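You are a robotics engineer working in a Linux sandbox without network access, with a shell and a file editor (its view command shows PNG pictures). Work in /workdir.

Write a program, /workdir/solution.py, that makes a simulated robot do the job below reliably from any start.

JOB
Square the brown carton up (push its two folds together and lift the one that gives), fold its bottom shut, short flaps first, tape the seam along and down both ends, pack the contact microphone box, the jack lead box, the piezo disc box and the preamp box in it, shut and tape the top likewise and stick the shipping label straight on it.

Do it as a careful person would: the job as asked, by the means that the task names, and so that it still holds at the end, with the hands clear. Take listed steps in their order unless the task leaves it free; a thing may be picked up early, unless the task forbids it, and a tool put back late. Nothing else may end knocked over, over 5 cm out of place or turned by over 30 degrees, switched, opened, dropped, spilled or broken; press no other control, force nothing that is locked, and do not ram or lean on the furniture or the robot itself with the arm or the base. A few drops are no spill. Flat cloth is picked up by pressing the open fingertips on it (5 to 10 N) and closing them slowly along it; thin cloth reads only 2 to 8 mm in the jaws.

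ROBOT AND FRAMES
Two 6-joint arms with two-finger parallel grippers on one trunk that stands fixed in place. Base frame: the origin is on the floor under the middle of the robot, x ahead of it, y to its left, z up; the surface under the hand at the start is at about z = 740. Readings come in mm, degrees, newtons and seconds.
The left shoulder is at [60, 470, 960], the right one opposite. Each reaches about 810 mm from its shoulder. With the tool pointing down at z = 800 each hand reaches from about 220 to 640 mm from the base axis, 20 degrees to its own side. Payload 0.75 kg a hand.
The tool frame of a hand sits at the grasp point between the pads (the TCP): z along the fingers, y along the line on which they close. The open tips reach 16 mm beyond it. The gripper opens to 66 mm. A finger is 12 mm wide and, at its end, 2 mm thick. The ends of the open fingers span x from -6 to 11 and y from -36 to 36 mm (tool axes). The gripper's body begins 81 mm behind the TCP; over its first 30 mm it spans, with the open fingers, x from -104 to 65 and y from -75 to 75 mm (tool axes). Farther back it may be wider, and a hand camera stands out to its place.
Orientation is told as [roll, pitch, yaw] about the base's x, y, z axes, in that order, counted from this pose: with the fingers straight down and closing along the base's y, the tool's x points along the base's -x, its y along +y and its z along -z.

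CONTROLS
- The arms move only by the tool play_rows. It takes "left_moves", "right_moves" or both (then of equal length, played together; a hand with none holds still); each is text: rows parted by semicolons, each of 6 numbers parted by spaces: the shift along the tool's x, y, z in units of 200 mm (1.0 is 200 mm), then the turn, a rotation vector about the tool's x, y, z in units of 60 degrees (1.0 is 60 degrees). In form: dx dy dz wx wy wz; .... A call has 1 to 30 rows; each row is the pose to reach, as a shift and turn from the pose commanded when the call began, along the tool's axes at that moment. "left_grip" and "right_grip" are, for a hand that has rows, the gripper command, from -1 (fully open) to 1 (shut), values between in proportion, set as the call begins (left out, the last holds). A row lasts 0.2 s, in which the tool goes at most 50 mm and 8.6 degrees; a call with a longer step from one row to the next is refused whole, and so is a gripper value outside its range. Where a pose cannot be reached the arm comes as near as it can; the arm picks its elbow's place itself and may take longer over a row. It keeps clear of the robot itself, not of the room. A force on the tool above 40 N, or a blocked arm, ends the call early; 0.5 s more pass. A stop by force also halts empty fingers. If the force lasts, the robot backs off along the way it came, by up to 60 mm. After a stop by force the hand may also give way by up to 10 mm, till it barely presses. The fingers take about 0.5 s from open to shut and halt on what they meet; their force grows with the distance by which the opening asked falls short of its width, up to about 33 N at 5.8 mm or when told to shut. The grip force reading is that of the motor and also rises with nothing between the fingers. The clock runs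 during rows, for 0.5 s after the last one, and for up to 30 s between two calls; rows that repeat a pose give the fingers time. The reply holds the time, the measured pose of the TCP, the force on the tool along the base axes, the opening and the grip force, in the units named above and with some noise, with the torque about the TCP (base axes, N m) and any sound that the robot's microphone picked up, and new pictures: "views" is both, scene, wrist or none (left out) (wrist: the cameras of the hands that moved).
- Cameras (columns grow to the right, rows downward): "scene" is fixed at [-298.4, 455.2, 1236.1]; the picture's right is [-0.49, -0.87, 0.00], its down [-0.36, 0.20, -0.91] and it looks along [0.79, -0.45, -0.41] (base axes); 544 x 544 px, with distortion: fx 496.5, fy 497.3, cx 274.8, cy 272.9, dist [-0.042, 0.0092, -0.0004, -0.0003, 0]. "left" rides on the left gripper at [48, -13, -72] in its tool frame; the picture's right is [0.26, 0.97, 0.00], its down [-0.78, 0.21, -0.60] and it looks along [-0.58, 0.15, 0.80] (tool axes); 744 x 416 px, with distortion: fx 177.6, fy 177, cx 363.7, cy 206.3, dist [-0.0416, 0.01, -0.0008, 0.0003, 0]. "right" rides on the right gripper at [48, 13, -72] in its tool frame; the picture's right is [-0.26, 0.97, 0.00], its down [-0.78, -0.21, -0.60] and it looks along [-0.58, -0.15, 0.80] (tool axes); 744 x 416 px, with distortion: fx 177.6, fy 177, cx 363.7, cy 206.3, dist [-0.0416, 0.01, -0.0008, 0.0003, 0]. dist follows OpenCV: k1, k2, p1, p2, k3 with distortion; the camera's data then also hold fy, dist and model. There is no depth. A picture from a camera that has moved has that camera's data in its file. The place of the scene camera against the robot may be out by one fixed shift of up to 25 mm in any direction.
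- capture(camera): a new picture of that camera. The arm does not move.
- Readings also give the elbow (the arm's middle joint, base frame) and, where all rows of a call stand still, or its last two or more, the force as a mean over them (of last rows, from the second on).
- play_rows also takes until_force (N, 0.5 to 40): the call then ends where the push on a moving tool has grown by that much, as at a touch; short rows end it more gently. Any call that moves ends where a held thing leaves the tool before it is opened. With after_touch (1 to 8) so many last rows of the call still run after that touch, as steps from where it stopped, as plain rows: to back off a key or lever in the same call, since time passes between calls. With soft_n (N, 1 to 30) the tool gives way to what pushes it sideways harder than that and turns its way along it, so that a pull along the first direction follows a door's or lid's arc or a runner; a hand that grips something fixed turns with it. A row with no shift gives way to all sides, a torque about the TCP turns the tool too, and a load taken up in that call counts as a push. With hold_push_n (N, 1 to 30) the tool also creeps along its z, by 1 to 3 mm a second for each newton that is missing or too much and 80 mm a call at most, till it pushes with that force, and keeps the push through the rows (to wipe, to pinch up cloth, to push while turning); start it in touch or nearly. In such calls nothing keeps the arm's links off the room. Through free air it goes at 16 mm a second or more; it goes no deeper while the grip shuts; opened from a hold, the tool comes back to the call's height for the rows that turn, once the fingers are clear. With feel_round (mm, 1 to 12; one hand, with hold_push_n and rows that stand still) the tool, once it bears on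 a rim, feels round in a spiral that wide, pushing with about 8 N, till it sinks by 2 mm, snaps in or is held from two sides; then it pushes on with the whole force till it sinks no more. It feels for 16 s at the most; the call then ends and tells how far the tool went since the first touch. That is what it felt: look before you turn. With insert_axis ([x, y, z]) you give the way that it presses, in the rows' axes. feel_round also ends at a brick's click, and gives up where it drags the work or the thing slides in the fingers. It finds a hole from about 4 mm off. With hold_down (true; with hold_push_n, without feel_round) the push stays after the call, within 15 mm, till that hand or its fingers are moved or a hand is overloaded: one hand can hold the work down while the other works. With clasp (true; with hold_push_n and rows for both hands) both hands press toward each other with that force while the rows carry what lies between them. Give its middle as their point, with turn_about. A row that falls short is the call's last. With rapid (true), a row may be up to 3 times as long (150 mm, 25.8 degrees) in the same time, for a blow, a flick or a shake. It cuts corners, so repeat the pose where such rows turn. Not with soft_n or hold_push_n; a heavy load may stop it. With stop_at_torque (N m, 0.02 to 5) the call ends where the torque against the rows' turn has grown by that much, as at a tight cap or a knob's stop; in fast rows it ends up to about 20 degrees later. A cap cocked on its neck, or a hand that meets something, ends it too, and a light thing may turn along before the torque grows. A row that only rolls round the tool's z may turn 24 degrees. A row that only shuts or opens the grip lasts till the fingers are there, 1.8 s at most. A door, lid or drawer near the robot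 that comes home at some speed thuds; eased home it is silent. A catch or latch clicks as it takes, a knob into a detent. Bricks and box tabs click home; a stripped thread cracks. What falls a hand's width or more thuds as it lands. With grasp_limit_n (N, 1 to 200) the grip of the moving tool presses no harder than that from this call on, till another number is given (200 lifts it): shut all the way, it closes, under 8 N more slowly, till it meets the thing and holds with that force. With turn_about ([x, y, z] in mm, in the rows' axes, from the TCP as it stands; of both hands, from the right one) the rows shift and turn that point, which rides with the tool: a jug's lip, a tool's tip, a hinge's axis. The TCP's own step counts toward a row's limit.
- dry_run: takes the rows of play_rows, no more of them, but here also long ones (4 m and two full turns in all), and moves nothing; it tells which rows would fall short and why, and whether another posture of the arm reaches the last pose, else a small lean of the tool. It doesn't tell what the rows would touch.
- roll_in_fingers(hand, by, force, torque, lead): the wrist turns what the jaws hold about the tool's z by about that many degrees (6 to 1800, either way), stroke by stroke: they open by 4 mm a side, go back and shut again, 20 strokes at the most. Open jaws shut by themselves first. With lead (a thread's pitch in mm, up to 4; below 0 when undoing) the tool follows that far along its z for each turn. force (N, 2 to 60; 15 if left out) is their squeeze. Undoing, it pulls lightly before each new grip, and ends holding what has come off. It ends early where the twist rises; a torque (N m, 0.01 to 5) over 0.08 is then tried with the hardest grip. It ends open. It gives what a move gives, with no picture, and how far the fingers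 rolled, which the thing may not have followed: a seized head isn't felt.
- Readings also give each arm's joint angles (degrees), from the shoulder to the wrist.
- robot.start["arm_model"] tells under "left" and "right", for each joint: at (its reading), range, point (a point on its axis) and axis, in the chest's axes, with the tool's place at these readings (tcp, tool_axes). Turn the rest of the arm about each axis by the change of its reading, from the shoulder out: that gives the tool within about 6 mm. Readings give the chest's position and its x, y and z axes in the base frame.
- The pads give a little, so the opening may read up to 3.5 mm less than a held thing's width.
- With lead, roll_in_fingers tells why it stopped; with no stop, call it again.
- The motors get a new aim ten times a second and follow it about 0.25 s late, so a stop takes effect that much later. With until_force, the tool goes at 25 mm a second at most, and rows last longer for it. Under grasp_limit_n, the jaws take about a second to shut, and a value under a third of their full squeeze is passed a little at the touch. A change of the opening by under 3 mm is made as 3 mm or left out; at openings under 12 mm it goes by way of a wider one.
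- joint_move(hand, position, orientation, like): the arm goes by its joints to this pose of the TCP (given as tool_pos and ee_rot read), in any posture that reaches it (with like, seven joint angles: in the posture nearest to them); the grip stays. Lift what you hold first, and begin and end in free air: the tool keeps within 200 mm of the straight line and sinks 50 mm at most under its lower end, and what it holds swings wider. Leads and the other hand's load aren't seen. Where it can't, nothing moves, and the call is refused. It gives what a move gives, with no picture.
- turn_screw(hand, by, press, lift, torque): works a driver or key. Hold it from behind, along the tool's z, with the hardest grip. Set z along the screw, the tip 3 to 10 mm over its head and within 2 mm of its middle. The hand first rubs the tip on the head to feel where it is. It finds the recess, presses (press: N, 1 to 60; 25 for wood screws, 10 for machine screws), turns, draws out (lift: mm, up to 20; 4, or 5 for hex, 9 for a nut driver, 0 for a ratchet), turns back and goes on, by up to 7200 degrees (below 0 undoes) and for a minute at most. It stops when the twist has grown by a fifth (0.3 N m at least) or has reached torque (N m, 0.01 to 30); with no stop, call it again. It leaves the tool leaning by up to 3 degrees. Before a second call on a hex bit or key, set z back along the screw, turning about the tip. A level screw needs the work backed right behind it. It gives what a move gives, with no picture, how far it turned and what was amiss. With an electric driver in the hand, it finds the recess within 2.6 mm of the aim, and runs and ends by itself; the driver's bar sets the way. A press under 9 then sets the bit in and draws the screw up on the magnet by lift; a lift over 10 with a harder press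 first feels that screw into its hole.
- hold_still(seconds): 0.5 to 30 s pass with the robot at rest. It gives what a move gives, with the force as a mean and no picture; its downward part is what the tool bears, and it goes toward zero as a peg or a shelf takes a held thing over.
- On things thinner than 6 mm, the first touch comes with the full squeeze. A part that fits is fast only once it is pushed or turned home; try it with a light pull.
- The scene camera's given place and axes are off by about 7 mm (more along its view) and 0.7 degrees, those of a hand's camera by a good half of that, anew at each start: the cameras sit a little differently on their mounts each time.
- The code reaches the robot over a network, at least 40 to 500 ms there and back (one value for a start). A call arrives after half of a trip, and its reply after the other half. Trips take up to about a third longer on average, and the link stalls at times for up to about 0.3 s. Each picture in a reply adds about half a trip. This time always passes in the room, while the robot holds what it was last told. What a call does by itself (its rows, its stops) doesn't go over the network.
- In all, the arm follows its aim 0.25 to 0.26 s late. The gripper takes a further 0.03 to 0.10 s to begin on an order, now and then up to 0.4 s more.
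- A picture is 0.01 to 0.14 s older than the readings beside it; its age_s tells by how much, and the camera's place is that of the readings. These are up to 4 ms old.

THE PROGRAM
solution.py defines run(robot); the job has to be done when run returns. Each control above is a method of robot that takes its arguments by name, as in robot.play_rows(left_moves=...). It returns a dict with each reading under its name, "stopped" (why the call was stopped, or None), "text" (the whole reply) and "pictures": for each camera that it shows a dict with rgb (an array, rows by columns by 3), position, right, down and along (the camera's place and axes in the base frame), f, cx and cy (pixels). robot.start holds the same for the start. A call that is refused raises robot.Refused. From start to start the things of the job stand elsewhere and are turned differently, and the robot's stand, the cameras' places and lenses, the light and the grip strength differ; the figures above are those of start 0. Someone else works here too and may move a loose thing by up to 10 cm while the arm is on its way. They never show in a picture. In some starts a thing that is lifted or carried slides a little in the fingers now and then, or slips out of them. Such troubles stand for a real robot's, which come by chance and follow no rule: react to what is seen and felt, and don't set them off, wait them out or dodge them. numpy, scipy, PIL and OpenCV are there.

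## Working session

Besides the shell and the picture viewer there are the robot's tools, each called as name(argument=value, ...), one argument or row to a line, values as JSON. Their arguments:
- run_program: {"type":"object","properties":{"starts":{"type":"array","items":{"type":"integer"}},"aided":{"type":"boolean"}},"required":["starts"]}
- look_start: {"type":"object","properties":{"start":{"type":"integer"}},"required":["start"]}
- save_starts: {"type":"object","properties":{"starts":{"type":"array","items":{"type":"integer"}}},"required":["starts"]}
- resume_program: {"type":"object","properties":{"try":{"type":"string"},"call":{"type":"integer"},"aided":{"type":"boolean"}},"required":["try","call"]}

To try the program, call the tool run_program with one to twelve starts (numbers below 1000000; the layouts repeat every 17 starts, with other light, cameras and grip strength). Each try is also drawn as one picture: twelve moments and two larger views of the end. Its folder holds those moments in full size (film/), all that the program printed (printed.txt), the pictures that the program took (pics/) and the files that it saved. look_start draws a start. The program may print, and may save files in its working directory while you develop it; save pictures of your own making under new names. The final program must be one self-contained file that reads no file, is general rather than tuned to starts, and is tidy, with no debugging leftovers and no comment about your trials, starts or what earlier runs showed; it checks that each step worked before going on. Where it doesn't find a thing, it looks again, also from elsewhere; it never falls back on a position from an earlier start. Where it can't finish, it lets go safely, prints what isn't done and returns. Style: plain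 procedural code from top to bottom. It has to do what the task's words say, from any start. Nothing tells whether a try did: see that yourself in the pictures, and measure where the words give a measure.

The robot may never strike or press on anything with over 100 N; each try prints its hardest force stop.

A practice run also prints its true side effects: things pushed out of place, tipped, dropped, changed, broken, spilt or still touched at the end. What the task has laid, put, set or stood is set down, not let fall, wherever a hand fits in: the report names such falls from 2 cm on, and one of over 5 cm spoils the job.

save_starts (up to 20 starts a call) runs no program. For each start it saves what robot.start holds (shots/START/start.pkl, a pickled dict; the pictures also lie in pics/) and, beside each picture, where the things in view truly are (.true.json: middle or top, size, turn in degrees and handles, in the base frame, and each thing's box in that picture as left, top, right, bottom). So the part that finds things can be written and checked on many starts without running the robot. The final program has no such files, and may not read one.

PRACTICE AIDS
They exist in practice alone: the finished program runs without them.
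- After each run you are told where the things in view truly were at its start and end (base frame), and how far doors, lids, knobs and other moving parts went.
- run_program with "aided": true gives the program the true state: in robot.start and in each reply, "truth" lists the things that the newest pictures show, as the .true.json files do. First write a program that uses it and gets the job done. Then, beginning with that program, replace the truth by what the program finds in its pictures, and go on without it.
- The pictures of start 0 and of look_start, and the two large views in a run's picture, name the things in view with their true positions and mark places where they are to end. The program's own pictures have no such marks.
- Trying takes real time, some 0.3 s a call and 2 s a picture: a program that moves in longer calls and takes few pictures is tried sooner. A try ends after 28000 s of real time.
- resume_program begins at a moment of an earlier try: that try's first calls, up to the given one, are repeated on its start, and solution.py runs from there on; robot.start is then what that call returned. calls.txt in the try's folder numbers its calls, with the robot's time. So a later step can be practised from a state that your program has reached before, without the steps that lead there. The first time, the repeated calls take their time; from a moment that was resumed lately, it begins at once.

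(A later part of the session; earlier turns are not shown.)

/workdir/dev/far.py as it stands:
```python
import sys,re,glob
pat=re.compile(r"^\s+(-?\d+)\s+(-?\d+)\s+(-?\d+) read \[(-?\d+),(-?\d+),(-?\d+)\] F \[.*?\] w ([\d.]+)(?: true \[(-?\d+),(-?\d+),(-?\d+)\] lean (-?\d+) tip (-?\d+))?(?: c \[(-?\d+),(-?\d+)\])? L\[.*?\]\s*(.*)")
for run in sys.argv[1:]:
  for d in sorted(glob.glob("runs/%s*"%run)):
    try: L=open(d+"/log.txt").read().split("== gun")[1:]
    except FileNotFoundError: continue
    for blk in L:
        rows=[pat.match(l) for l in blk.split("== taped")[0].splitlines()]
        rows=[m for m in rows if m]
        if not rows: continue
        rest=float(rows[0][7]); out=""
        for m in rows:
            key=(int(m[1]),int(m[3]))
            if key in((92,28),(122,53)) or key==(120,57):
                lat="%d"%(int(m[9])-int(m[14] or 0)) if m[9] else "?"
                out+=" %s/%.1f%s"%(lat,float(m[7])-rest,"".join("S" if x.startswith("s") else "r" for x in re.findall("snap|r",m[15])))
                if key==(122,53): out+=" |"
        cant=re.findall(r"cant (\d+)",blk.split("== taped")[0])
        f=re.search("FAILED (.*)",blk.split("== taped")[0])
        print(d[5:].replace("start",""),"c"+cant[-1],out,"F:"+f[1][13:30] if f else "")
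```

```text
truly, at the start (base frame, mm): brown carton middle [424.0, 85.0, 742.0], turned -90.0 degrees; contact microphone box middle [520.0, 455.0, 763.0], turned 92.0 degrees; brown carton inside top [382.0, 85.0, 818.0], turned -90.0 degrees; jack lead box middle [394.0, 381.0, 765.0], turned 175.0 degrees; piezo disc box middle [557.0, 289.0, 763.0], turned -170.0 degrees; preamp box middle [310.0, 347.0, 766.0], turned 160.0 degrees; shipping label middle [437.0, -427.0, 815.0], turned -81.0 degrees; order board middle [452.0, 339.0, 744.0], turned -96.0 degrees; brown carton back bottom flap middle [338.0, -65.0, 751.0], turned to 0.0 degrees (shut 90.0, open 0.0); brown carton back wall middle [425.0, -65.0, 751.0], turned to 178.0 degrees (shut 90.0, open 0.0); brown carton front bottom flap middle [338.0, 85.0, 742.0], turned to 0.0 degrees (shut 90.0, open 0.0); brown carton left bottom flap middle [342.0, 115.0, 748.0], turned to 0.0 degrees (shut 90.0, open 0.0); brown carton left wall middle [424.0, 115.0, 748.0], turned to 2.0 degrees (shut 90.0, open 0.0); brown carton back top flap middle [511.0, -65.0, 751.0], turned to 0.0 degrees (shut 90.0, open 0.0); red tape gun middle [434.0, -249.0, 769.0], turned 9.0 degrees; brown carton front top flap middle [511.0, 85.0, 742.0], turned to 0.0 degrees (shut 90.0, open 0.0)
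truly, at the end (base frame, mm): brown carton middle [430.0, 18.0, 790.0], turned -40.0 degrees; shipping label middle [359.0, -67.0, 840.0], turned 51.0 degrees; label feeder middle [462.0, -423.0, 777.0], turned -81.0 degrees; red tape gun middle [434.0, -251.0, 769.0], turned 8.0 degrees; order board middle [452.0, 339.0, 744.0], turned -96.0 degrees; brown carton back top flap middle [353.0, -67.0, 838.0], turned to 90.4 degrees (shut 90.0, open 0.0); brown carton right top flap middle [433.0, -82.0, 833.0], turned to 92.1 degrees (shut 90.0, open 0.0); brown carton back wall middle [328.0, -96.0, 790.0], turned to 88.2 degrees (shut 90.0, open 0.0); brown carton right wall middle [461.0, -107.0, 790.0], turned to 91.8 degrees (shut 90.0, open 0.0); brown carton front top flap middle [406.0, -11.0, 838.0], turned to 90.3 degrees (shut 90.0, open 0.0); brown carton left top flap middle [326.0, 4.0, 830.0], turned to 95.7 degrees (shut 90.0, open 0.0); brown carton left wall middle [297.0, 29.0, 790.0], turned to 91.8 degrees (shut 90.0, open 0.0)
truly, parts that move: brown carton back bottom flap turns from 90 (shut) to 0 (open) degrees: 0 at the start, -17.1 to 90.5 on the way, 90.2 at the end; brown carton back wall turns from 90 (shut) to 0 (open) degrees: 178 at the start, 45 to 178 on the way, 88.2 at the end; brown carton front bottom flap turns from 90 (shut) to 0 (open) degrees: 0 at the start, -1.5 to 90.4 on the way, 90 at the end; brown carton left bottom flap turns from 90 (shut) to 0 (open) degrees: 0 at the start, 0 to 156.1 on the way, 89.9 at the end; brown carton left wall turns from 90 (shut) to 0 (open) degrees: 2 at the start, 2 to 135 on the way, 91.8 at the end; brown carton back top flap turns from 90 (shut) to 0 (open) degrees: 0 at the start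, -51.3 to 90.5 on the way, 90.4 at the end; brown carton front top flap turns from 90 (shut) to 0 (open) degrees: 0 at the start, -53.9 to 90.4 on the way, 90.3 at the end; brown carton left top flap turns from 90 (shut) to 0 (open) degrees: 0 at the start, -1.7 to 158.5 on the way, 95.7 at the end
The carton is packed, taped and labelled.

start 262: the program ran to its end; ended at 1581 s after 732 calls; force stops 0; side effects: none; picture: runs/117_start262/film.png
truly, at the start (base frame, mm): brown carton middle [475.0, 35.0, 742.0], turned -90.0 degrees; contact microphone box middle [598.0, 330.0, 767.0], turned -19.0 degrees; brown carton inside top [432.0, 35.0, 818.0], turned -90.0 degrees; jack lead box middle [465.0, 425.0, 763.0], turned -5.0 degrees; piezo disc box middle [575.0, 223.0, 761.0], turned 104.0 degrees; preamp box middle [399.0, 298.0, 766.0], turned 124.0 degrees; shipping label middle [481.0, -467.0, 815.0], turned -92.0 degrees; brown carton back bottom flap middle [388.0, -115.0, 751.0], turned to 0.0 degrees (shut 90.0, open 0.0); brown carton front bottom flap middle [388.0, 35.0, 742.0], turned to 0.0 degrees (shut 90.0, open 0.0); brown carton back wall middle [475.0, -115.0, 751.0], turned to 178.0 degrees (shut 90.0, open 0.0); brown carton left bottom flap middle [392.0, 65.0, 748.0], turned to 0.0 degrees (shut 90.0, open 0.0); order board middle [491.0, 316.0, 744.0], turned -77.0 degrees; brown carton left wall middle [475.0, 65.0, 748.0], turned to 2.0 degrees (shut 90.0, open 0.0); brown carton back top flap middle [561.0, -115.0, 751.0], turned to 0.0 degrees (shut 90.0, open 0.0); brown carton front top flap middle [561.0, 35.0, 742.0], turned to 0.0 degrees (shut 90.0, open 0.0); brown carton left top flap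 middle [557.0, 65.0, 748.0], turned to 0.0 degrees (shut 90.0, open 0.0)
truly, at the end (base frame, mm): brown carton middle [431.0, 17.0, 790.0], turned -40.0 degrees; shipping label middle [359.0, -68.0, 840.0], turned 51.0 degrees; order board middle [491.0, 316.0, 744.0], turned -77.0 degrees; red tape gun middle [497.0, -312.0, 769.0], turned 5.0 degrees; brown carton back top flap middle [356.0, -70.0, 838.0], turned to 90.7 degrees (shut 90.0, open 0.0); brown carton back wall middle [331.0, -99.0, 790.0], turned to 89.1 degrees (shut 90.0, open 0.0); label feeder middle [507.0, -468.0, 777.0], turned -92.0 degrees; brown carton right top flap middle [435.0, -84.0, 831.0], turned to 94.6 degrees (shut 90.0, open 0.0); brown carton right wall middle [463.0, -109.0, 790.0], turned to 90.9 degrees (shut 90.0, open 0.0); brown carton front top flap middle [407.0, -12.0, 838.0], turned to 90.5 degrees (shut 90.0, open 0.0); brown carton left top flap middle [328.0, 3.0, 828.0], turned to 98.9 degrees (shut 90.0, open 0.0); brown carton left wall middle [299.0, 27.0, 790.0], turned to 90.9 degrees (shut 90.0, open 0.0)
truly, parts that move: brown carton back bottom flap turns from 90 (shut) to 0 (open) degrees: 0 at the start, -22.7 to 90.6 on the way, 90.1 at the end; brown carton front bottom flap turns from 90 (shut) to 0 (open) degrees: 0 at the start, 0 to 90.6 on the way, 90.1 at the end; brown carton back wall turns from 90 (shut) to 0 (open) degrees: 178 at the start, 45 to 178 on the way, 89.1 at the end; brown carton left bottom flap turns from 90 (shut) to 0 (open) degrees: 0 at the start, 0 to 161.5 on the way, 89.8 at the end; brown carton left wall turns from 90 (shut) to 0 (open) degrees: 2 at the start, 2 to 135 on the way, 90.9 at the end; brown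 carton back top flap turns from 90 (shut) to 0 (open) degrees: 0 at the start, -50.7 to 90.8 on the way, 90.7 at the end; brown carton front top flap turns from 90 (shut) to 0 (open) degrees: 0 at the start, -55 to 90.6 on the way, 90.5 at the end; brown carton left top flap turns from 90 (shut) to 0 (open) degrees: 0 at the start, -1.7 to 165.1 on the way, 98.9 at the end
The carton is packed, taped and labelled.

start 263: the program ran to its end; ended at 1537 s after 742 calls; force stops 0; side effects: none; picture: runs/117_start263/film.png
truly, at the start (base frame, mm): brown carton middle [425.0, 85.0, 742.0], turned -90.0 degrees; contact microphone box middle [528.0, 354.0, 767.0], turned 68.0 degrees; brown carton inside top [382.0, 85.0, 818.0], turned -90.0 degrees; jack lead box middle [383.0, 460.0, 765.0], turned 69.0 degrees; piezo disc box middle [608.0, 440.0, 759.0], turned 90.0 degrees; preamp box middle [375.0, 281.0, 766.0], turned -155.0 degrees; shipping label middle [420.0, -433.0, 815.0], turned -94.0 degrees; order board middle [443.0, 350.0, 744.0], turned -103.0 degrees; brown carton back bottom flap middle [338.0, -65.0, 751.0], turned to 0.0 degrees (shut 90.0, open 0.0); brown carton back wall middle [425.0, -65.0, 751.0], turned to 178.0 degrees (shut 90.0, open 0.0); brown carton front bottom flap middle [338.0, 85.0, 742.0], turned to 0.0 degrees (shut 90.0, open 0.0); brown carton left bottom flap middle [342.0, 115.0, 748.0], turned to 0.0 degrees (shut 90.0, open 0.0); brown carton left wall middle [425.0, 115.0, 748.0], turned to 2.0 degrees (shut 90.0, open 0.0); brown carton left top flap middle [507.0, 115.0, 748.0], turned to 0.0 degrees (shut 90.0, open 0.0); brown carton back top flap middle [511.0, -65.0, 751.0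], turned to 0.0 degrees (shut 90.0, open 0.0); brown carton front top flap middle [511.0, 85.0, 742.0], turned to 0.0 degrees (shut 90.0, open 0.0)
truly, at the end (base frame, mm): brown carton middle [424.0, 14.0, 790.0], turned -41.0 degrees; shipping label middle [353.0, -70.0, 840.0], turned 50.0 degrees; red tape gun middle [429.0, -272.0, 769.0], turned 6.0 degrees; label feeder middle [446.0, -435.0, 777.0], turned -94.0 degrees; order board middle [443.0, 350.0, 744.0], turned -103.0 degrees; brown carton back top flap middle [354.0, -77.0, 838.0], turned to 90.4 degrees (shut 90.0, open 0.0); brown carton right top flap middle [427.0, -92.0, 831.0], turned to 94.4 degrees (shut 90.0, open 0.0); brown carton back wall middle [329.0, -106.0, 790.0], turned to 92.6 degrees (shut 90.0, open 0.0); brown carton right wall middle [457.0, -116.0, 790.0], turned to 87.4 degrees (shut 90.0, open 0.0); brown carton front top flap middle [399.0, -14.0, 838.0], turned to 90.4 degrees (shut 90.0, open 0.0); brown carton left top flap middle [325.0, 1.0, 829.0], turned to 97.4 degrees (shut 90.0, open 0.0); brown carton left wall middle [296.0, 24.0, 790.0], turned to 87.4 degrees (shut 90.0, open 0.0); brown carton front bottom flap middle [399.0, -14.0, 742.0], turned to 90.0 degrees (shut 90.0, open 0.0)
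truly, parts that move: brown carton back bottom flap turns from 90 (shut) to 0 (open) degrees: 0 at the start, -14 to 90.4 on the way, 90 at the end; brown carton back wall turns from 90 (shut) to 0 (open) degrees: 178 at the start, 45.6 to 178 on the way, 92.6 at the end; brown carton front bottom flap turns from 90 (shut) to 0 (open) degrees: 0 at the start, -1.5 to 90.3 on the way, 90 at the end; brown carton left bottom flap turns from 90 (shut) to 0 (open) degrees: 0 at the start, -0.1 to 166.4 on the way, 89.7 at the end; brown carton left wall turns from 90 (shut) to 0 (open) degrees: 2 at the start, 2 to 134.4 on the way, 87.4 at the end; brown carton left top flap turns from 90 (shut) to 0 (open) degrees: 0 at the start, -2 to 166.8 on the way, 97.4 at the end; brown carton back top flap turns from 90 (shut) to 0 (open) degrees: 0 at the start, -53.3 to 90.5 on the way, 90.4 at the end; brown carton front top flap turns from 90 (shut) to 0 (open) degrees: 0 at the start, -55 to 90.5 on the way, 90.4 at the end
The carton is packed, taped and labelled.

start 264: the program ran to its end; ended at 1145 s after 661 calls; force stops 0; side effects: none; picture: runs/117_start264/film.png
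truly, at the start (base frame, mm): brown carton middle [424.0, 85.0, 742.0], turned -90.0 degrees; contact microphone box middle [522.0, 292.0, 767.0], turned 2.0 degrees; brown carton inside top [382.0, 85.0, 818.0], turned -90.0 degrees; jack lead box middle [392.0, 330.0, 765.0], turned 94.0 degrees; piezo disc box middle [564.0, 463.0, 759.0], turned -120.0 degrees; preamp box middle [292.0, 337.0, 766.0], turned 13.0 degrees; shipping label middle [414.0, -435.0, 815.0], turned -72.0 degrees; brown carton back bottom flap middle [338.0, -65.0, 751.0], turned to 0.0 degrees (shut 90.0, open 0.0); brown carton back wall middle [425.0, -65.0, 751.0], turned to 178.0 degrees (shut 90.0, open 0.0); brown carton front bottom flap middle [338.0, 85.0, 742.0], turned to 0.0 degrees (shut 90.0, open 0.0); brown carton back top flap middle [511.0, -65.0, 751.0], turned to 0.0 degrees (shut 90.0, open 0.0); brown carton left bottom flap middle [342.0, 115.0, 748.0], turned to 0.0 degrees (shut 90.0, open 0.0); brown carton left wall middle [424.0, 115.0, 748.0], turned to 2.0 degrees (shut 90.0, open 0.0); order board middle [433.0, 352.0, 744.0], turned -97.0 degrees; brown carton front top flap middle [511.0, 85.0, 742.0], turned to 0.0 degrees (shut 90.0, open 0.0); red tape gun middle [451.0, -278.0, 769.0], turned 4.0 degrees
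truly, at the end (base frame, mm): brown carton middle [426.0, 18.0, 790.0], turned -40.0 degrees; shipping label middle [354.0, -64.0, 840.0], turned 51.0 degrees; label feeder middle [439.0, -427.0, 777.0], turned -72.0 degrees; order board middle [433.0, 352.0, 744.0], turned -97.0 degrees; red tape gun middle [456.0, -274.0, 769.0], turned 1.0 degrees; brown carton back top flap middle [350.0, -69.0, 838.0], turned to 90.3 degrees (shut 90.0, open 0.0); brown carton right top flap middle [429.0, -83.0, 834.0], turned to 90.0 degrees (shut 90.0, open 0.0); brown carton back wall middle [326.0, -98.0, 790.0], turned to 88.7 degrees (shut 90.0, open 0.0); brown carton right wall middle [458.0, -108.0, 790.0], turned to 91.3 degrees (shut 90.0, open 0.0); brown carton front top flap middle [402.0, -11.0, 838.0], turned to 90.3 degrees (shut 90.0, open 0.0); brown carton left top flap middle [322.0, 3.0, 834.0], turned to 90.6 degrees (shut 90.0, open 0.0); brown carton left wall middle [294.0, 28.0, 790.0], turned to 91.3 degrees (shut 90.0, open 0.0)
truly, parts that move: brown carton back bottom flap turns from 90 (shut) to 0 (open) degrees: 0 at the start, -10.8 to 90.5 on the way, 90.2 at the end; brown carton back wall turns from 90 (shut) to 0 (open) degrees: 178 at the start, 45 to 178 on the way, 88.7 at the end; brown carton front bottom flap turns from 90 (shut) to 0 (open) degrees: 0 at the start, -1 to 90.6 on the way, 90.2 at the end; brown carton back top flap turns from 90 (shut) to 0 (open) degrees: 0 at the start, -52.2 to 90.4 on the way, 90.3 at the end; brown carton left bottom flap turns from 90 (shut) to 0 (open) degrees: 0 at the start, -0.2 to 154.6 on the way, 89.9 at the end; brown carton left wall turns from 90 (shut) to 0 (open) degrees: 2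 at the start, 2 to 135 on the way, 91.3 at the end; brown carton front top flap turns from 90 (shut) to 0 (open) degrees: 0 at the start, -53.5 to 90.4 on the way, 90.3 at the end; brown carton left top flap turns from 90 (shut) to 0 (open) degrees: 0 at the start, -1.5 to 151.6 on the way, 90.6 at the end
The carton is packed, taped and labelled.

start 265: the program ran to its end; ended at 1155 s after 719 calls; force stops 0; side effects: none; picture: runs/117_start265/film.png
truly, at the start (base frame, mm): brown carton middle [425.0, -15.0, 742.0], turned -90.0 degrees; contact microphone box middle [393.0, 276.0, 767.0], turned -123.0 degrees; brown carton inside top [382.0, -15.0, 818.0], turned -90.0 degrees; jack lead box middle [429.0, 400.0, 762.0], turned -75.0 degrees; piezo disc box middle [526.0, 189.0, 763.0], turned 155.0 degrees; preamp box middle [357.0, 180.0, 765.0], turned 8.0 degrees; shipping label middle [453.0, -523.0, 815.0], turned -86.0 degrees; order board middle [432.0, 271.0, 744.0], turned -106.0 degrees; brown carton back bottom flap middle [338.0, -165.0, 751.0], turned to 0.0 degrees (shut 90.0, open 0.0); brown carton back wall middle [425.0, -165.0, 751.0], turned to 178.0 degrees (shut 90.0, open 0.0); brown carton front bottom flap middle [338.0, -15.0, 742.0], turned to 0.0 degrees (shut 90.0, open 0.0); brown carton right bottom flap middle [342.0, -195.0, 744.0], turned to -0.0 degrees (shut 90.0, open 0.0); brown carton left bottom flap middle [342.0, 15.0, 748.0], turned to 0.0 degrees (shut 90.0, open 0.0); brown carton left wall middle [424.0, 15.0, 748.0], turned to 2.0 degrees (shut 90.0, open 0.0); brown carton back top flap middle [511.0, -165.0, 751.0], turned to 0.0 degrees (shut 90.0, open 0.0); brown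 carton front top flap middle [511.0, -15.0, 742.0], turned to 0.0 degrees (shut 90.0, open 0.0)
truly, at the end (base frame, mm): brown carton middle [428.0, 21.0, 790.0], turned -39.0 degrees; shipping label middle [359.0, -65.0, 840.0], turned 53.0 degrees; red tape gun middle [448.0, -362.0, 769.0], turned 5.0 degrees; order board middle [432.0, 271.0, 744.0], turned -106.0 degrees; brown carton back top flap middle [354.0, -67.0, 838.0], turned to 90.4 degrees (shut 90.0, open 0.0); brown carton back wall middle [330.0, -97.0, 790.0], turned to 89.5 degrees (shut 90.0, open 0.0); brown carton right top flap middle [433.0, -81.0, 833.0], turned to 91.1 degrees (shut 90.0, open 0.0); label feeder middle [479.0, -521.0, 777.0], turned -86.0 degrees; brown carton right wall middle [462.0, -105.0, 790.0], turned to 90.5 degrees (shut 90.0, open 0.0); brown carton front top flap middle [404.0, -8.0, 838.0], turned to 90.4 degrees (shut 90.0, open 0.0); brown carton left top flap middle [326.0, 5.0, 833.0], turned to 92.0 degrees (shut 90.0, open 0.0); brown carton left wall middle [296.0, 29.0, 790.0], turned to 90.5 degrees (shut 90.0, open 0.0)
truly, parts that move: brown carton back bottom flap turns from 90 (shut) to 0 (open) degrees: 0 at the start, -19.8 to 90.4 on the way, 90.2 at the end; brown carton back wall turns from 90 (shut) to 0 (open) degrees: 178 at the start, 45 to 178 on the way, 89.5 at the end; brown carton front bottom flap turns from 90 (shut) to 0 (open) degrees: 0 at the start, -1.5 to 90.4 on the way, 90.2 at the end; brown carton right bottom flap turns from 90 (shut) to 0 (open) degrees: -0 at the start, -0.7 to 149.7 on the way, 89.7 at the end; brown carton left bottom flap turns from 90 (shut) to 0 (open) degrees: 0 at the start, -0.1 to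 152.6 on the way, 89.9 at the end; brown carton left wall turns from 90 (shut) to 0 (open) degrees: 2 at the start, 2 to 135 on the way, 90.5 at the end; brown carton back top flap turns from 90 (shut) to 0 (open) degrees: 0 at the start, -53.4 to 90.5 on the way, 90.4 at the end; brown carton front top flap turns from 90 (shut) to 0 (open) degrees: 0 at the start, -52.1 to 90.5 on the way, 90.4 at the end
The carton is packed, taped and labelled.

start 266: the program ran to its end; ended at 1416 s after 728 calls; force stops 0; side effects: none; picture: runs/117_start266/film.png
truly, at the start (base frame, mm): brown carton middle [425.0, -15.0, 742.0], turned -90.0 degrees; contact microphone box middle [569.0, 289.0, 767.0], turned 34.0 degrees; brown carton inside top [382.0, -15.0, 818.0], turned -90.0 degrees; jack lead box middle [399.0, 316.0, 765.0], turned -99.0 degrees; piezo disc box middle [532.0, 163.0, 763.0], turned 10.0 degrees; preamp box middle [399.0, 230.0, 766.0], turned -67.0 degrees; shipping label middle [428.0, -527.0, 815.0], turned -97.0 degrees; order board middle [452.0, 248.0, 744.0], turned -81.0 degrees; brown carton back bottom flap middle [338.0, -165.0, 751.0], turned to 0.0 degrees (shut 90.0, open 0.0); brown carton back wall middle [425.0, -165.0, 751.0], turned to 178.0 degrees (shut 90.0, open 0.0); brown carton front bottom flap middle [338.0, -15.0, 742.0], turned to 0.0 degrees (shut 90.0, open 0.0); brown carton left bottom flap middle [342.0, 15.0, 748.0], turned to 0.0 degrees (shut 90.0, open 0.0); brown carton left wall middle [425.0, 15.0, 748.0], turned to 2.0 degrees (shut 90.0, open 0.0); brown carton left top flap middle [507.0, 15.0, 748.0], turned to 0.0 degrees (shut 90.0, open 0.0); brown carton back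 top flap middle [511.0, -165.0, 751.0], turned to 0.0 degrees (shut 90.0, open 0.0); brown carton front top flap middle [511.0, -15.0, 742.0], turned to 0.0 degrees (shut 90.0, open 0.0)
truly, at the end (base frame, mm): brown carton middle [423.0, 16.0, 790.0], turned -38.0 degrees; shipping label middle [351.0, -71.0, 840.0], turned 53.0 degrees; red tape gun middle [438.0, -362.0, 769.0], turned 6.0 degrees; order board middle [452.0, 248.0, 744.0], turned -81.0 degrees; brown carton back top flap middle [349.0, -72.0, 838.0], turned to 90.5 degrees (shut 90.0, open 0.0); brown carton back wall middle [325.0, -102.0, 790.0], turned to 88.8 degrees (shut 90.0, open 0.0); brown carton right top flap middle [429.0, -85.0, 831.0], turned to 94.6 degrees (shut 90.0, open 0.0); label feeder middle [454.0, -530.0, 777.0], turned -97.0 degrees; brown carton right wall middle [458.0, -109.0, 790.0], turned to 91.2 degrees (shut 90.0, open 0.0); brown carton front top flap middle [400.0, -13.0, 838.0], turned to 90.4 degrees (shut 90.0, open 0.0); brown carton left top flap middle [320.0, 0.0, 831.0], turned to 95.4 degrees (shut 90.0, open 0.0); brown carton left wall middle [291.0, 24.0, 790.0], turned to 91.2 degrees (shut 90.0, open 0.0)
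truly, parts that move: brown carton back bottom flap turns from 90 (shut) to 0 (open) degrees: 0 at the start, -20.1 to 90.4 on the way, 90.1 at the end; brown carton back wall turns from 90 (shut) to 0 (open) degrees: 178 at the start, 45 to 178 on the way, 88.8 at the end; brown carton front bottom flap turns from 90 (shut) to 0 (open) degrees: 0 at the start, -1.3 to 90.3 on the way, 90 at the end; brown carton left bottom flap turns from 90 (shut) to 0 (open) degrees: 0 at the start, -0.2 to 152.3 on the way, 89.8 at the end; brown carton left wall turns from 90 (shut) to 0 (open) degrees: 2 at the start, 2 to 135 on the way, 91.2 at the end; brown carton left top flap turns from 90 (shut) to 0 (open) degrees: 0 at the start, -2.2 to 157.4 on the way, 95.4 at the end; brown carton back top flap turns from 90 (shut) to 0 (open) degrees: 0 at the start, -52.1 to 90.7 on the way, 90.5 at the end; brown carton front top flap turns from 90 (shut) to 0 (open) degrees: 0 at the start, -48.5 to 90.5 on the way, 90.4 at the end
The carton is packed, taped and labelled.
```

```bash
cd /workdir; grep -c "== gun" runs/117_*/log.txt | tr '\n' ' ' | sed 's/runs\/117_start//g; s/\/log.txt//g'; echo; grep "FAILED\|DROPPED\|SLID\|MOVED\|DRAG\|unseen\|laid t\|ASTRAY" runs/117_*/log.txt | cut -c6-150; for d in runs/117_*; do sed -n '/^turn /,/^nipped/p' $d/log.txt | grep "see#\|nipped" | cut -c1-100; done; python3 dev/far.py 117 | cut -c1-140
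```

```text
255:2 256:2 257:2 258:2 259:2 260:2 261:2 262:2 263:2 264:2 265:2 266:2 
117_start265/log.txt:  DROPPED gun
117_start265/log.txt:  DRAG along -36
  see#177 label 0.89 [424,-442,816] phi 5 tilt 0 || err [-3, -1, 1] yaw -1 tilt 0
nipped t=1058.9 | r [365,-440,823] off [0,-1,1] F [-10,0,8] w 5.5
  see#177 label 0.92 [492,-482,814] phi -2 tilt 0 || err [-8, -6, -1] yaw -0 tilt 0
nipped t=1066.0 | r [435,-478,827] off [3,-1,7] F [-13,2,6] w 0.6
  see#181 label 0.90 [496,-432,815] phi -9 tilt 0 || err [-9, -6, 0] yaw -1 tilt 0
nipped t=1167.0 | r [440,-421,823] off [1,-1,2] F [-12,0,11] w 2.1
  see#181 label 0.92 [441,-428,816] phi -13 tilt 0 || err [-7, -4, 1] yaw -1 tilt 0
nipped t=1142.4 | r [383,-412,824] off [0,-1,2] F [-9,-1,9] w 2.0
  see#182 label 0.91 [431,-413,814] phi 4 tilt 0 || err [6, 4, -1] yaw 1 tilt 0
nipped t=1299.6 | r [373,-412,827] off [2,1,8] F [-6,0,8] w 1.0
  see#179 label 0.91 [443,-434,815] phi -5 tilt 0 || err [-2, -3, 0] yaw 0 tilt 0
nipped t=1158.0 | r [382,-426,822] off [1,0,2] F [-6,1,3] w 3.5
  see#187 label 0.90 [432,-428,817] phi 9 tilt 0 || err [-5, -1, 2] yaw -0 tilt 0
nipped t=1229.6 | r [377,-429,829] off [3,1,7] F [-4,-2,8] w 0.4
  see#189 label 0.82 [478,-467,816] phi -2 tilt 0 || err [-3, 0, 1] yaw -0 tilt 0
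nipped t=1429.9 | r [423,-462,830] off [3,0,9] F [-2,-1,5] w 0.0
  see#194 label 0.82 [426,-430,815] phi -4 tilt 0 || err [6, 3, 0] yaw 0 tilt 0
nipped t=1392.1 | r [368,-423,824] off [1,-1,5] F [-7,-1,5] w 2.5
  see#171 label 0.84 [414,-433,816] phi 19 tilt 0 || err [0, 2, 1] yaw 1 tilt 0
nipped t=1026.0 | r [357,-443,822] off [-1,-1,0] F [-12,1,12] w 5.9
  see#183 label 0.90 [452,-524,817] phi 5 tilt 0 || err [-1, -1, 2] yaw 1 tilt 0
nipped t=1050.6 | r [395,-521,830] off [4,-1,10] F [-9,0,15] w 0.7
  see#179 label 0.90 [430,-523,817] phi -6 tilt 0 || err [2, 4, 2] yaw 1 tilt 0
nipped t=1275.9 | r [375,-511,828] off [2,-2,7] F [-10,2,8] w 1.1
117_255 c0  -5/0.0r -24/0.0 | 2/0.8r 1/1.2r 2/1.2 2/1.2 4/0.8 
117_255 c0  -2/0.0rr -6/0.0 | 0/0.8r -3/1.2r -1/1.2Sr -2/1.6 0/1.6r 
117_256 c0  -1/0.0 -2/0.0 | -10/2.2r -5/2.2 -6/2.2 -11/2.2 -14/2.2 
117_256 c0  3/0.0 5/0.0 | 2/1.9r 4/1.9rSr 10/1.9 11/1.9 8/1.9 
117_257 c0  -4/0.0r -7/0.0 | 1/0.9r -2/1.1r -3/1.1 -2/1.1 -2/1.1 
117_257 c0  -4/0.0r -2/0.0 | 3/0.9r 5/1.1r 2/1.4Sr 3/1.4 3/1.6r 
117_258 c0  -3/0.0r -3/0.0 | 1/0.9r 1/1.1 -1/1.1r -1/1.1 0/1.1 
117_258 c0  -155/0.0 -4/0.0 | 5/0.9r 3/1.3r 4/1.3 6/1.5Sr 6/1.5r 
117_259 c0  -4/0.0r -13/0.0 | 4/0.9r -2/1.2 -2/1.2r -3/1.2 -2/1.2 
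117_259 c0  -1/0.0r 0/0.0 | 5/0.9r 1/1.2 2/1.2r 1/1.2 1/1.2Sr 
117_260 c0  -4/0.3 -14/0.3 | 4/1.1r 4/1.4r 3/1.4 3/1.7 4/1.7 
117_260 c0  1/0.0 -2/0.0 | -1/1.1r 5/1.4r 7/1.4Sr 3/1.4 4/1.4r 
117_261 c0  -7/0.0r -8/0.0 | 0/0.5r -5/0.7 -10/1.1r -9/1.1 -9/1.1 
117_261 c0  -154/0.0r -1/0.0 | 4/0.7r 5/1.1 5/1.3r 9/1.3Sr 6/1.3r 
117_262 c0  0/0.0r 0/0.0 | 3/0.7r 0/1.0r -3/1.0 -4/1.0 -3/1.0 
117_262 c0  0/0.0 -3/0.0 | 3/1.0r 0/1.0r -3/1.4Sr 1/1.4 2/1.4 
117_263 c0  -6/0.0r -7/0.0 | -5/1.2r 0/1.2r -2/1.6 -3/1.6 -3/1.6 
117_263 c0  -2/0.0r -5/0.0 | -9/0.9r -6/1.2r -6/1.2Sr -7/1.2 -5/1.2 
117_264 c0  -3/0.0r -5/0.0 | 2/0.9r -3/1.2 -5/1.5r -3/1.5 -5/1.5 
117_264 c0  -2/0.0rr -2/0.0 | 4/0.9r 0/1.2 4/1.2r 3/1.2 4/1.2Sr 
117_265 c0  -6/0.0r -9/0.0 | 0/1.0r -5/1.3r -3/1.3 -3/1.3 -3/1.3 
117_265 c0  -1/0.0r -4/0.0 | 3/0.8r 2/1.0 3/1.0r 1/1.0Sr 1/1.0 
117_266 c0  -6/0.0r -18/0.0 | 2/0.8r -5/1.1 -6/1.1r -5/1.5 -5/1.5 
117_266 c0  1/0.0 -3/0.0 | 3/1.1r 4/1.5r 3/1.5 3/1.5Sr 6/1.5 
```

```bash
cd /workdir && python3 dev/final.py && wc solution.py && python3 -m py_compile solution.py && grep -n -i -E "dbg|truth|debug|TODO|open\(|imwrite|np\.save|pickle|trial|start [0-9]" solution.py | head -30
```

```text
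undefined: []
unused: ['_', 'fit', 'run']
  settle ['_']
  contour ['p']
  middle_of ['R', 'shape']
  locate ['fit']
  fit_scene ['phi']
  hold_long_flaps ['v']
  catch_up ['_']
  tape_seam ['_']
  look_at_seam ['u']
  tails_show ['v']
  pick_box ['_']
  pick_label ['_']
  lay_label ['p']
  square_up ['_']
  fold_short_flaps ['_']
  with_gun ['_']
  turn_upright ['_']
  pack ['_']
  stick_label ['_']
  choose_cant ['cant']
2056 lines, 88881 chars, longest 136
 2056 12604 88881 solution.py
```

```bash
cd /workdir && cat dev/final.py && cat dev/verify.py
```

```text
"""Build the final solution.py from src/, without the debugging lines."""
import glob, re, ast, builtins
text = "\n\n".join(open(f).read().strip("\n") + "\n" for f in sorted(glob.glob("/workdir/src/[1-9]*.py")))
text = text.replace("    work(0)  #dbg\n\n\ndef work(first):  #dbg\n", "")
text = "".join(l for l in text.splitlines(True) if not l.rstrip().endswith("#dbg"))
text = re.sub(r"\n{4,}", "\n\n\n", text)
text = re.sub(r"\n\n\n+(?= )", "\n\n", text)
open("/workdir/solution.py", "w").write(text)
tree = ast.parse(text)
loads = [n.id for n in ast.walk(tree) if isinstance(n, ast.Name) and isinstance(n.ctx, ast.Load)]
stores = {n.id for n in ast.walk(tree) if isinstance(n, ast.Name) and isinstance(n.ctx, ast.Store)}
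stores |= {n.name for n in ast.walk(tree) if isinstance(n, (ast.FunctionDef, ast.ClassDef, ast.ExceptHandler)) and n.name}
args = {n.arg for n in ast.walk(tree) if isinstance(n, ast.arg)}
imports = {a.asname or a.name for n in ast.walk(tree) if isinstance(n, (ast.Import, ast.ImportFrom)) for a in n.names}
print("undefined:", sorted(set(loads) - stores - args - imports - set(dir(builtins))))
print("unused:", sorted((stores | imports) - set(loads)))
for f in ast.walk(tree):
    if isinstance(f, ast.FunctionDef):
        l = {n.id for n in ast.walk(f) if isinstance(n, ast.Name) and isinstance(n.ctx, ast.Load)}
        s = {n.id for n in ast.walk(f) if isinstance(n, ast.Name) and isinstance(n.ctx, ast.Store)} | {n.name for n in ast.walk(f) if isinstance(n, ast.FunctionDef) and n is not f}
        if s - l: print(" ", f.name, sorted(s - l))
print(len(text.splitlines()), "lines,", len(text), "chars, longest", max(map(len, text.splitlines())))
"""Montage of the last end views of the bottom and the top, the packed carton and the label, from a run's own pictures."""
import sys, glob, json, os, cv2, numpy as np
def cam(f): return json.load(open(f[:-4] + ".json"))
def crop(f, at, half, size=200):
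    d = cam(f); l = np.array([d["right"], d["down"], d["along"]]) @ (np.array(at) - d["position"])
    x, y = d["cx"] + d["f"] * l[0] / l[2], d["cy"] + d["f"] * l[1] / l[2]
    r = half * d["f"] / np.linalg.norm(l) * (np.linalg.norm(l) / l[2]) ** 1.5
    M = np.array([[size / 2 / r, 0, size / 2 - x * size / 2 / r], [0, size / 2 / r, size / 2 - y * size / 2 / r]])
    t = cv2.warpAffine(cv2.imread(f), M, (size, size), flags=cv2.INTER_CUBIC)
    cv2.putText(t, os.path.basename(f)[:5], (2, size - 4), 0, 0.4, (0, 255, 255), 1)
    return t
rows = []
dirs = sorted(d for a in sys.argv[1:] for d in glob.glob("/workdir/runs/%s*" % a))
u = np.array([np.cos(np.radians(140)), np.sin(np.radians(140)), 0]); C = np.array([381, -38, 0.0])
for d in dirs:
    fs = sorted(glob.glob(d + "/pics/*.png"), key=lambda f: int(os.path.basename(f).split("_")[0]))
    kinds = [f.split("_")[-1][:-4] for f in fs]
    ends = [i for i in range(60, len(fs) - 2) if kinds[i:i + 3] == ["left", "right", "scene"] and np.linalg.norm(np.array(cam(fs[i])["position"][:2]) - (229, 158)) < 45
            and abs(cam(fs[i])["along"][2] + 0.29) < 0.22 and cam(fs[i + 1])["position"][1] < -200]
    packs = [i for i in range(len(fs) - 3) if kinds[i:i + 4] == ["left", "right", "right", "scene"]]
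    first = packs[0] if packs else len(fs)
    tiles = []
    for group, z in (([i for i in ends if i < first], 912), ([i for i in ends if i > first], 836)):
        if group:
            i = group[-1]
            tiles += [crop(fs[i], C + 108 * u + [0, 0, z - 35], 95), crop(fs[i + 1], C - 108 * u + [0, 0, z - 35], 95)]
        else:
            tiles += [np.zeros((200, 200, 3), np.uint8)] * 2
    tiles.insert(2, crop(fs[packs[-1] + 4], C + [0, 0, 800], 120) if packs else tiles[0] * 0)
    tiles.append(crop([f for f in fs if "left" in os.path.basename(f)][-1], C + [0, 0, 836], 135))
    t = np.hstack(tiles); cv2.putText(t, d.split("start")[-1] + " (%d)" % len(ends), (2, 16), 0, 0.6, (255, 0, 255), 2); rows.append(t)
cv2.imwrite("/workdir/v/m.png", np.vstack(rows))
```

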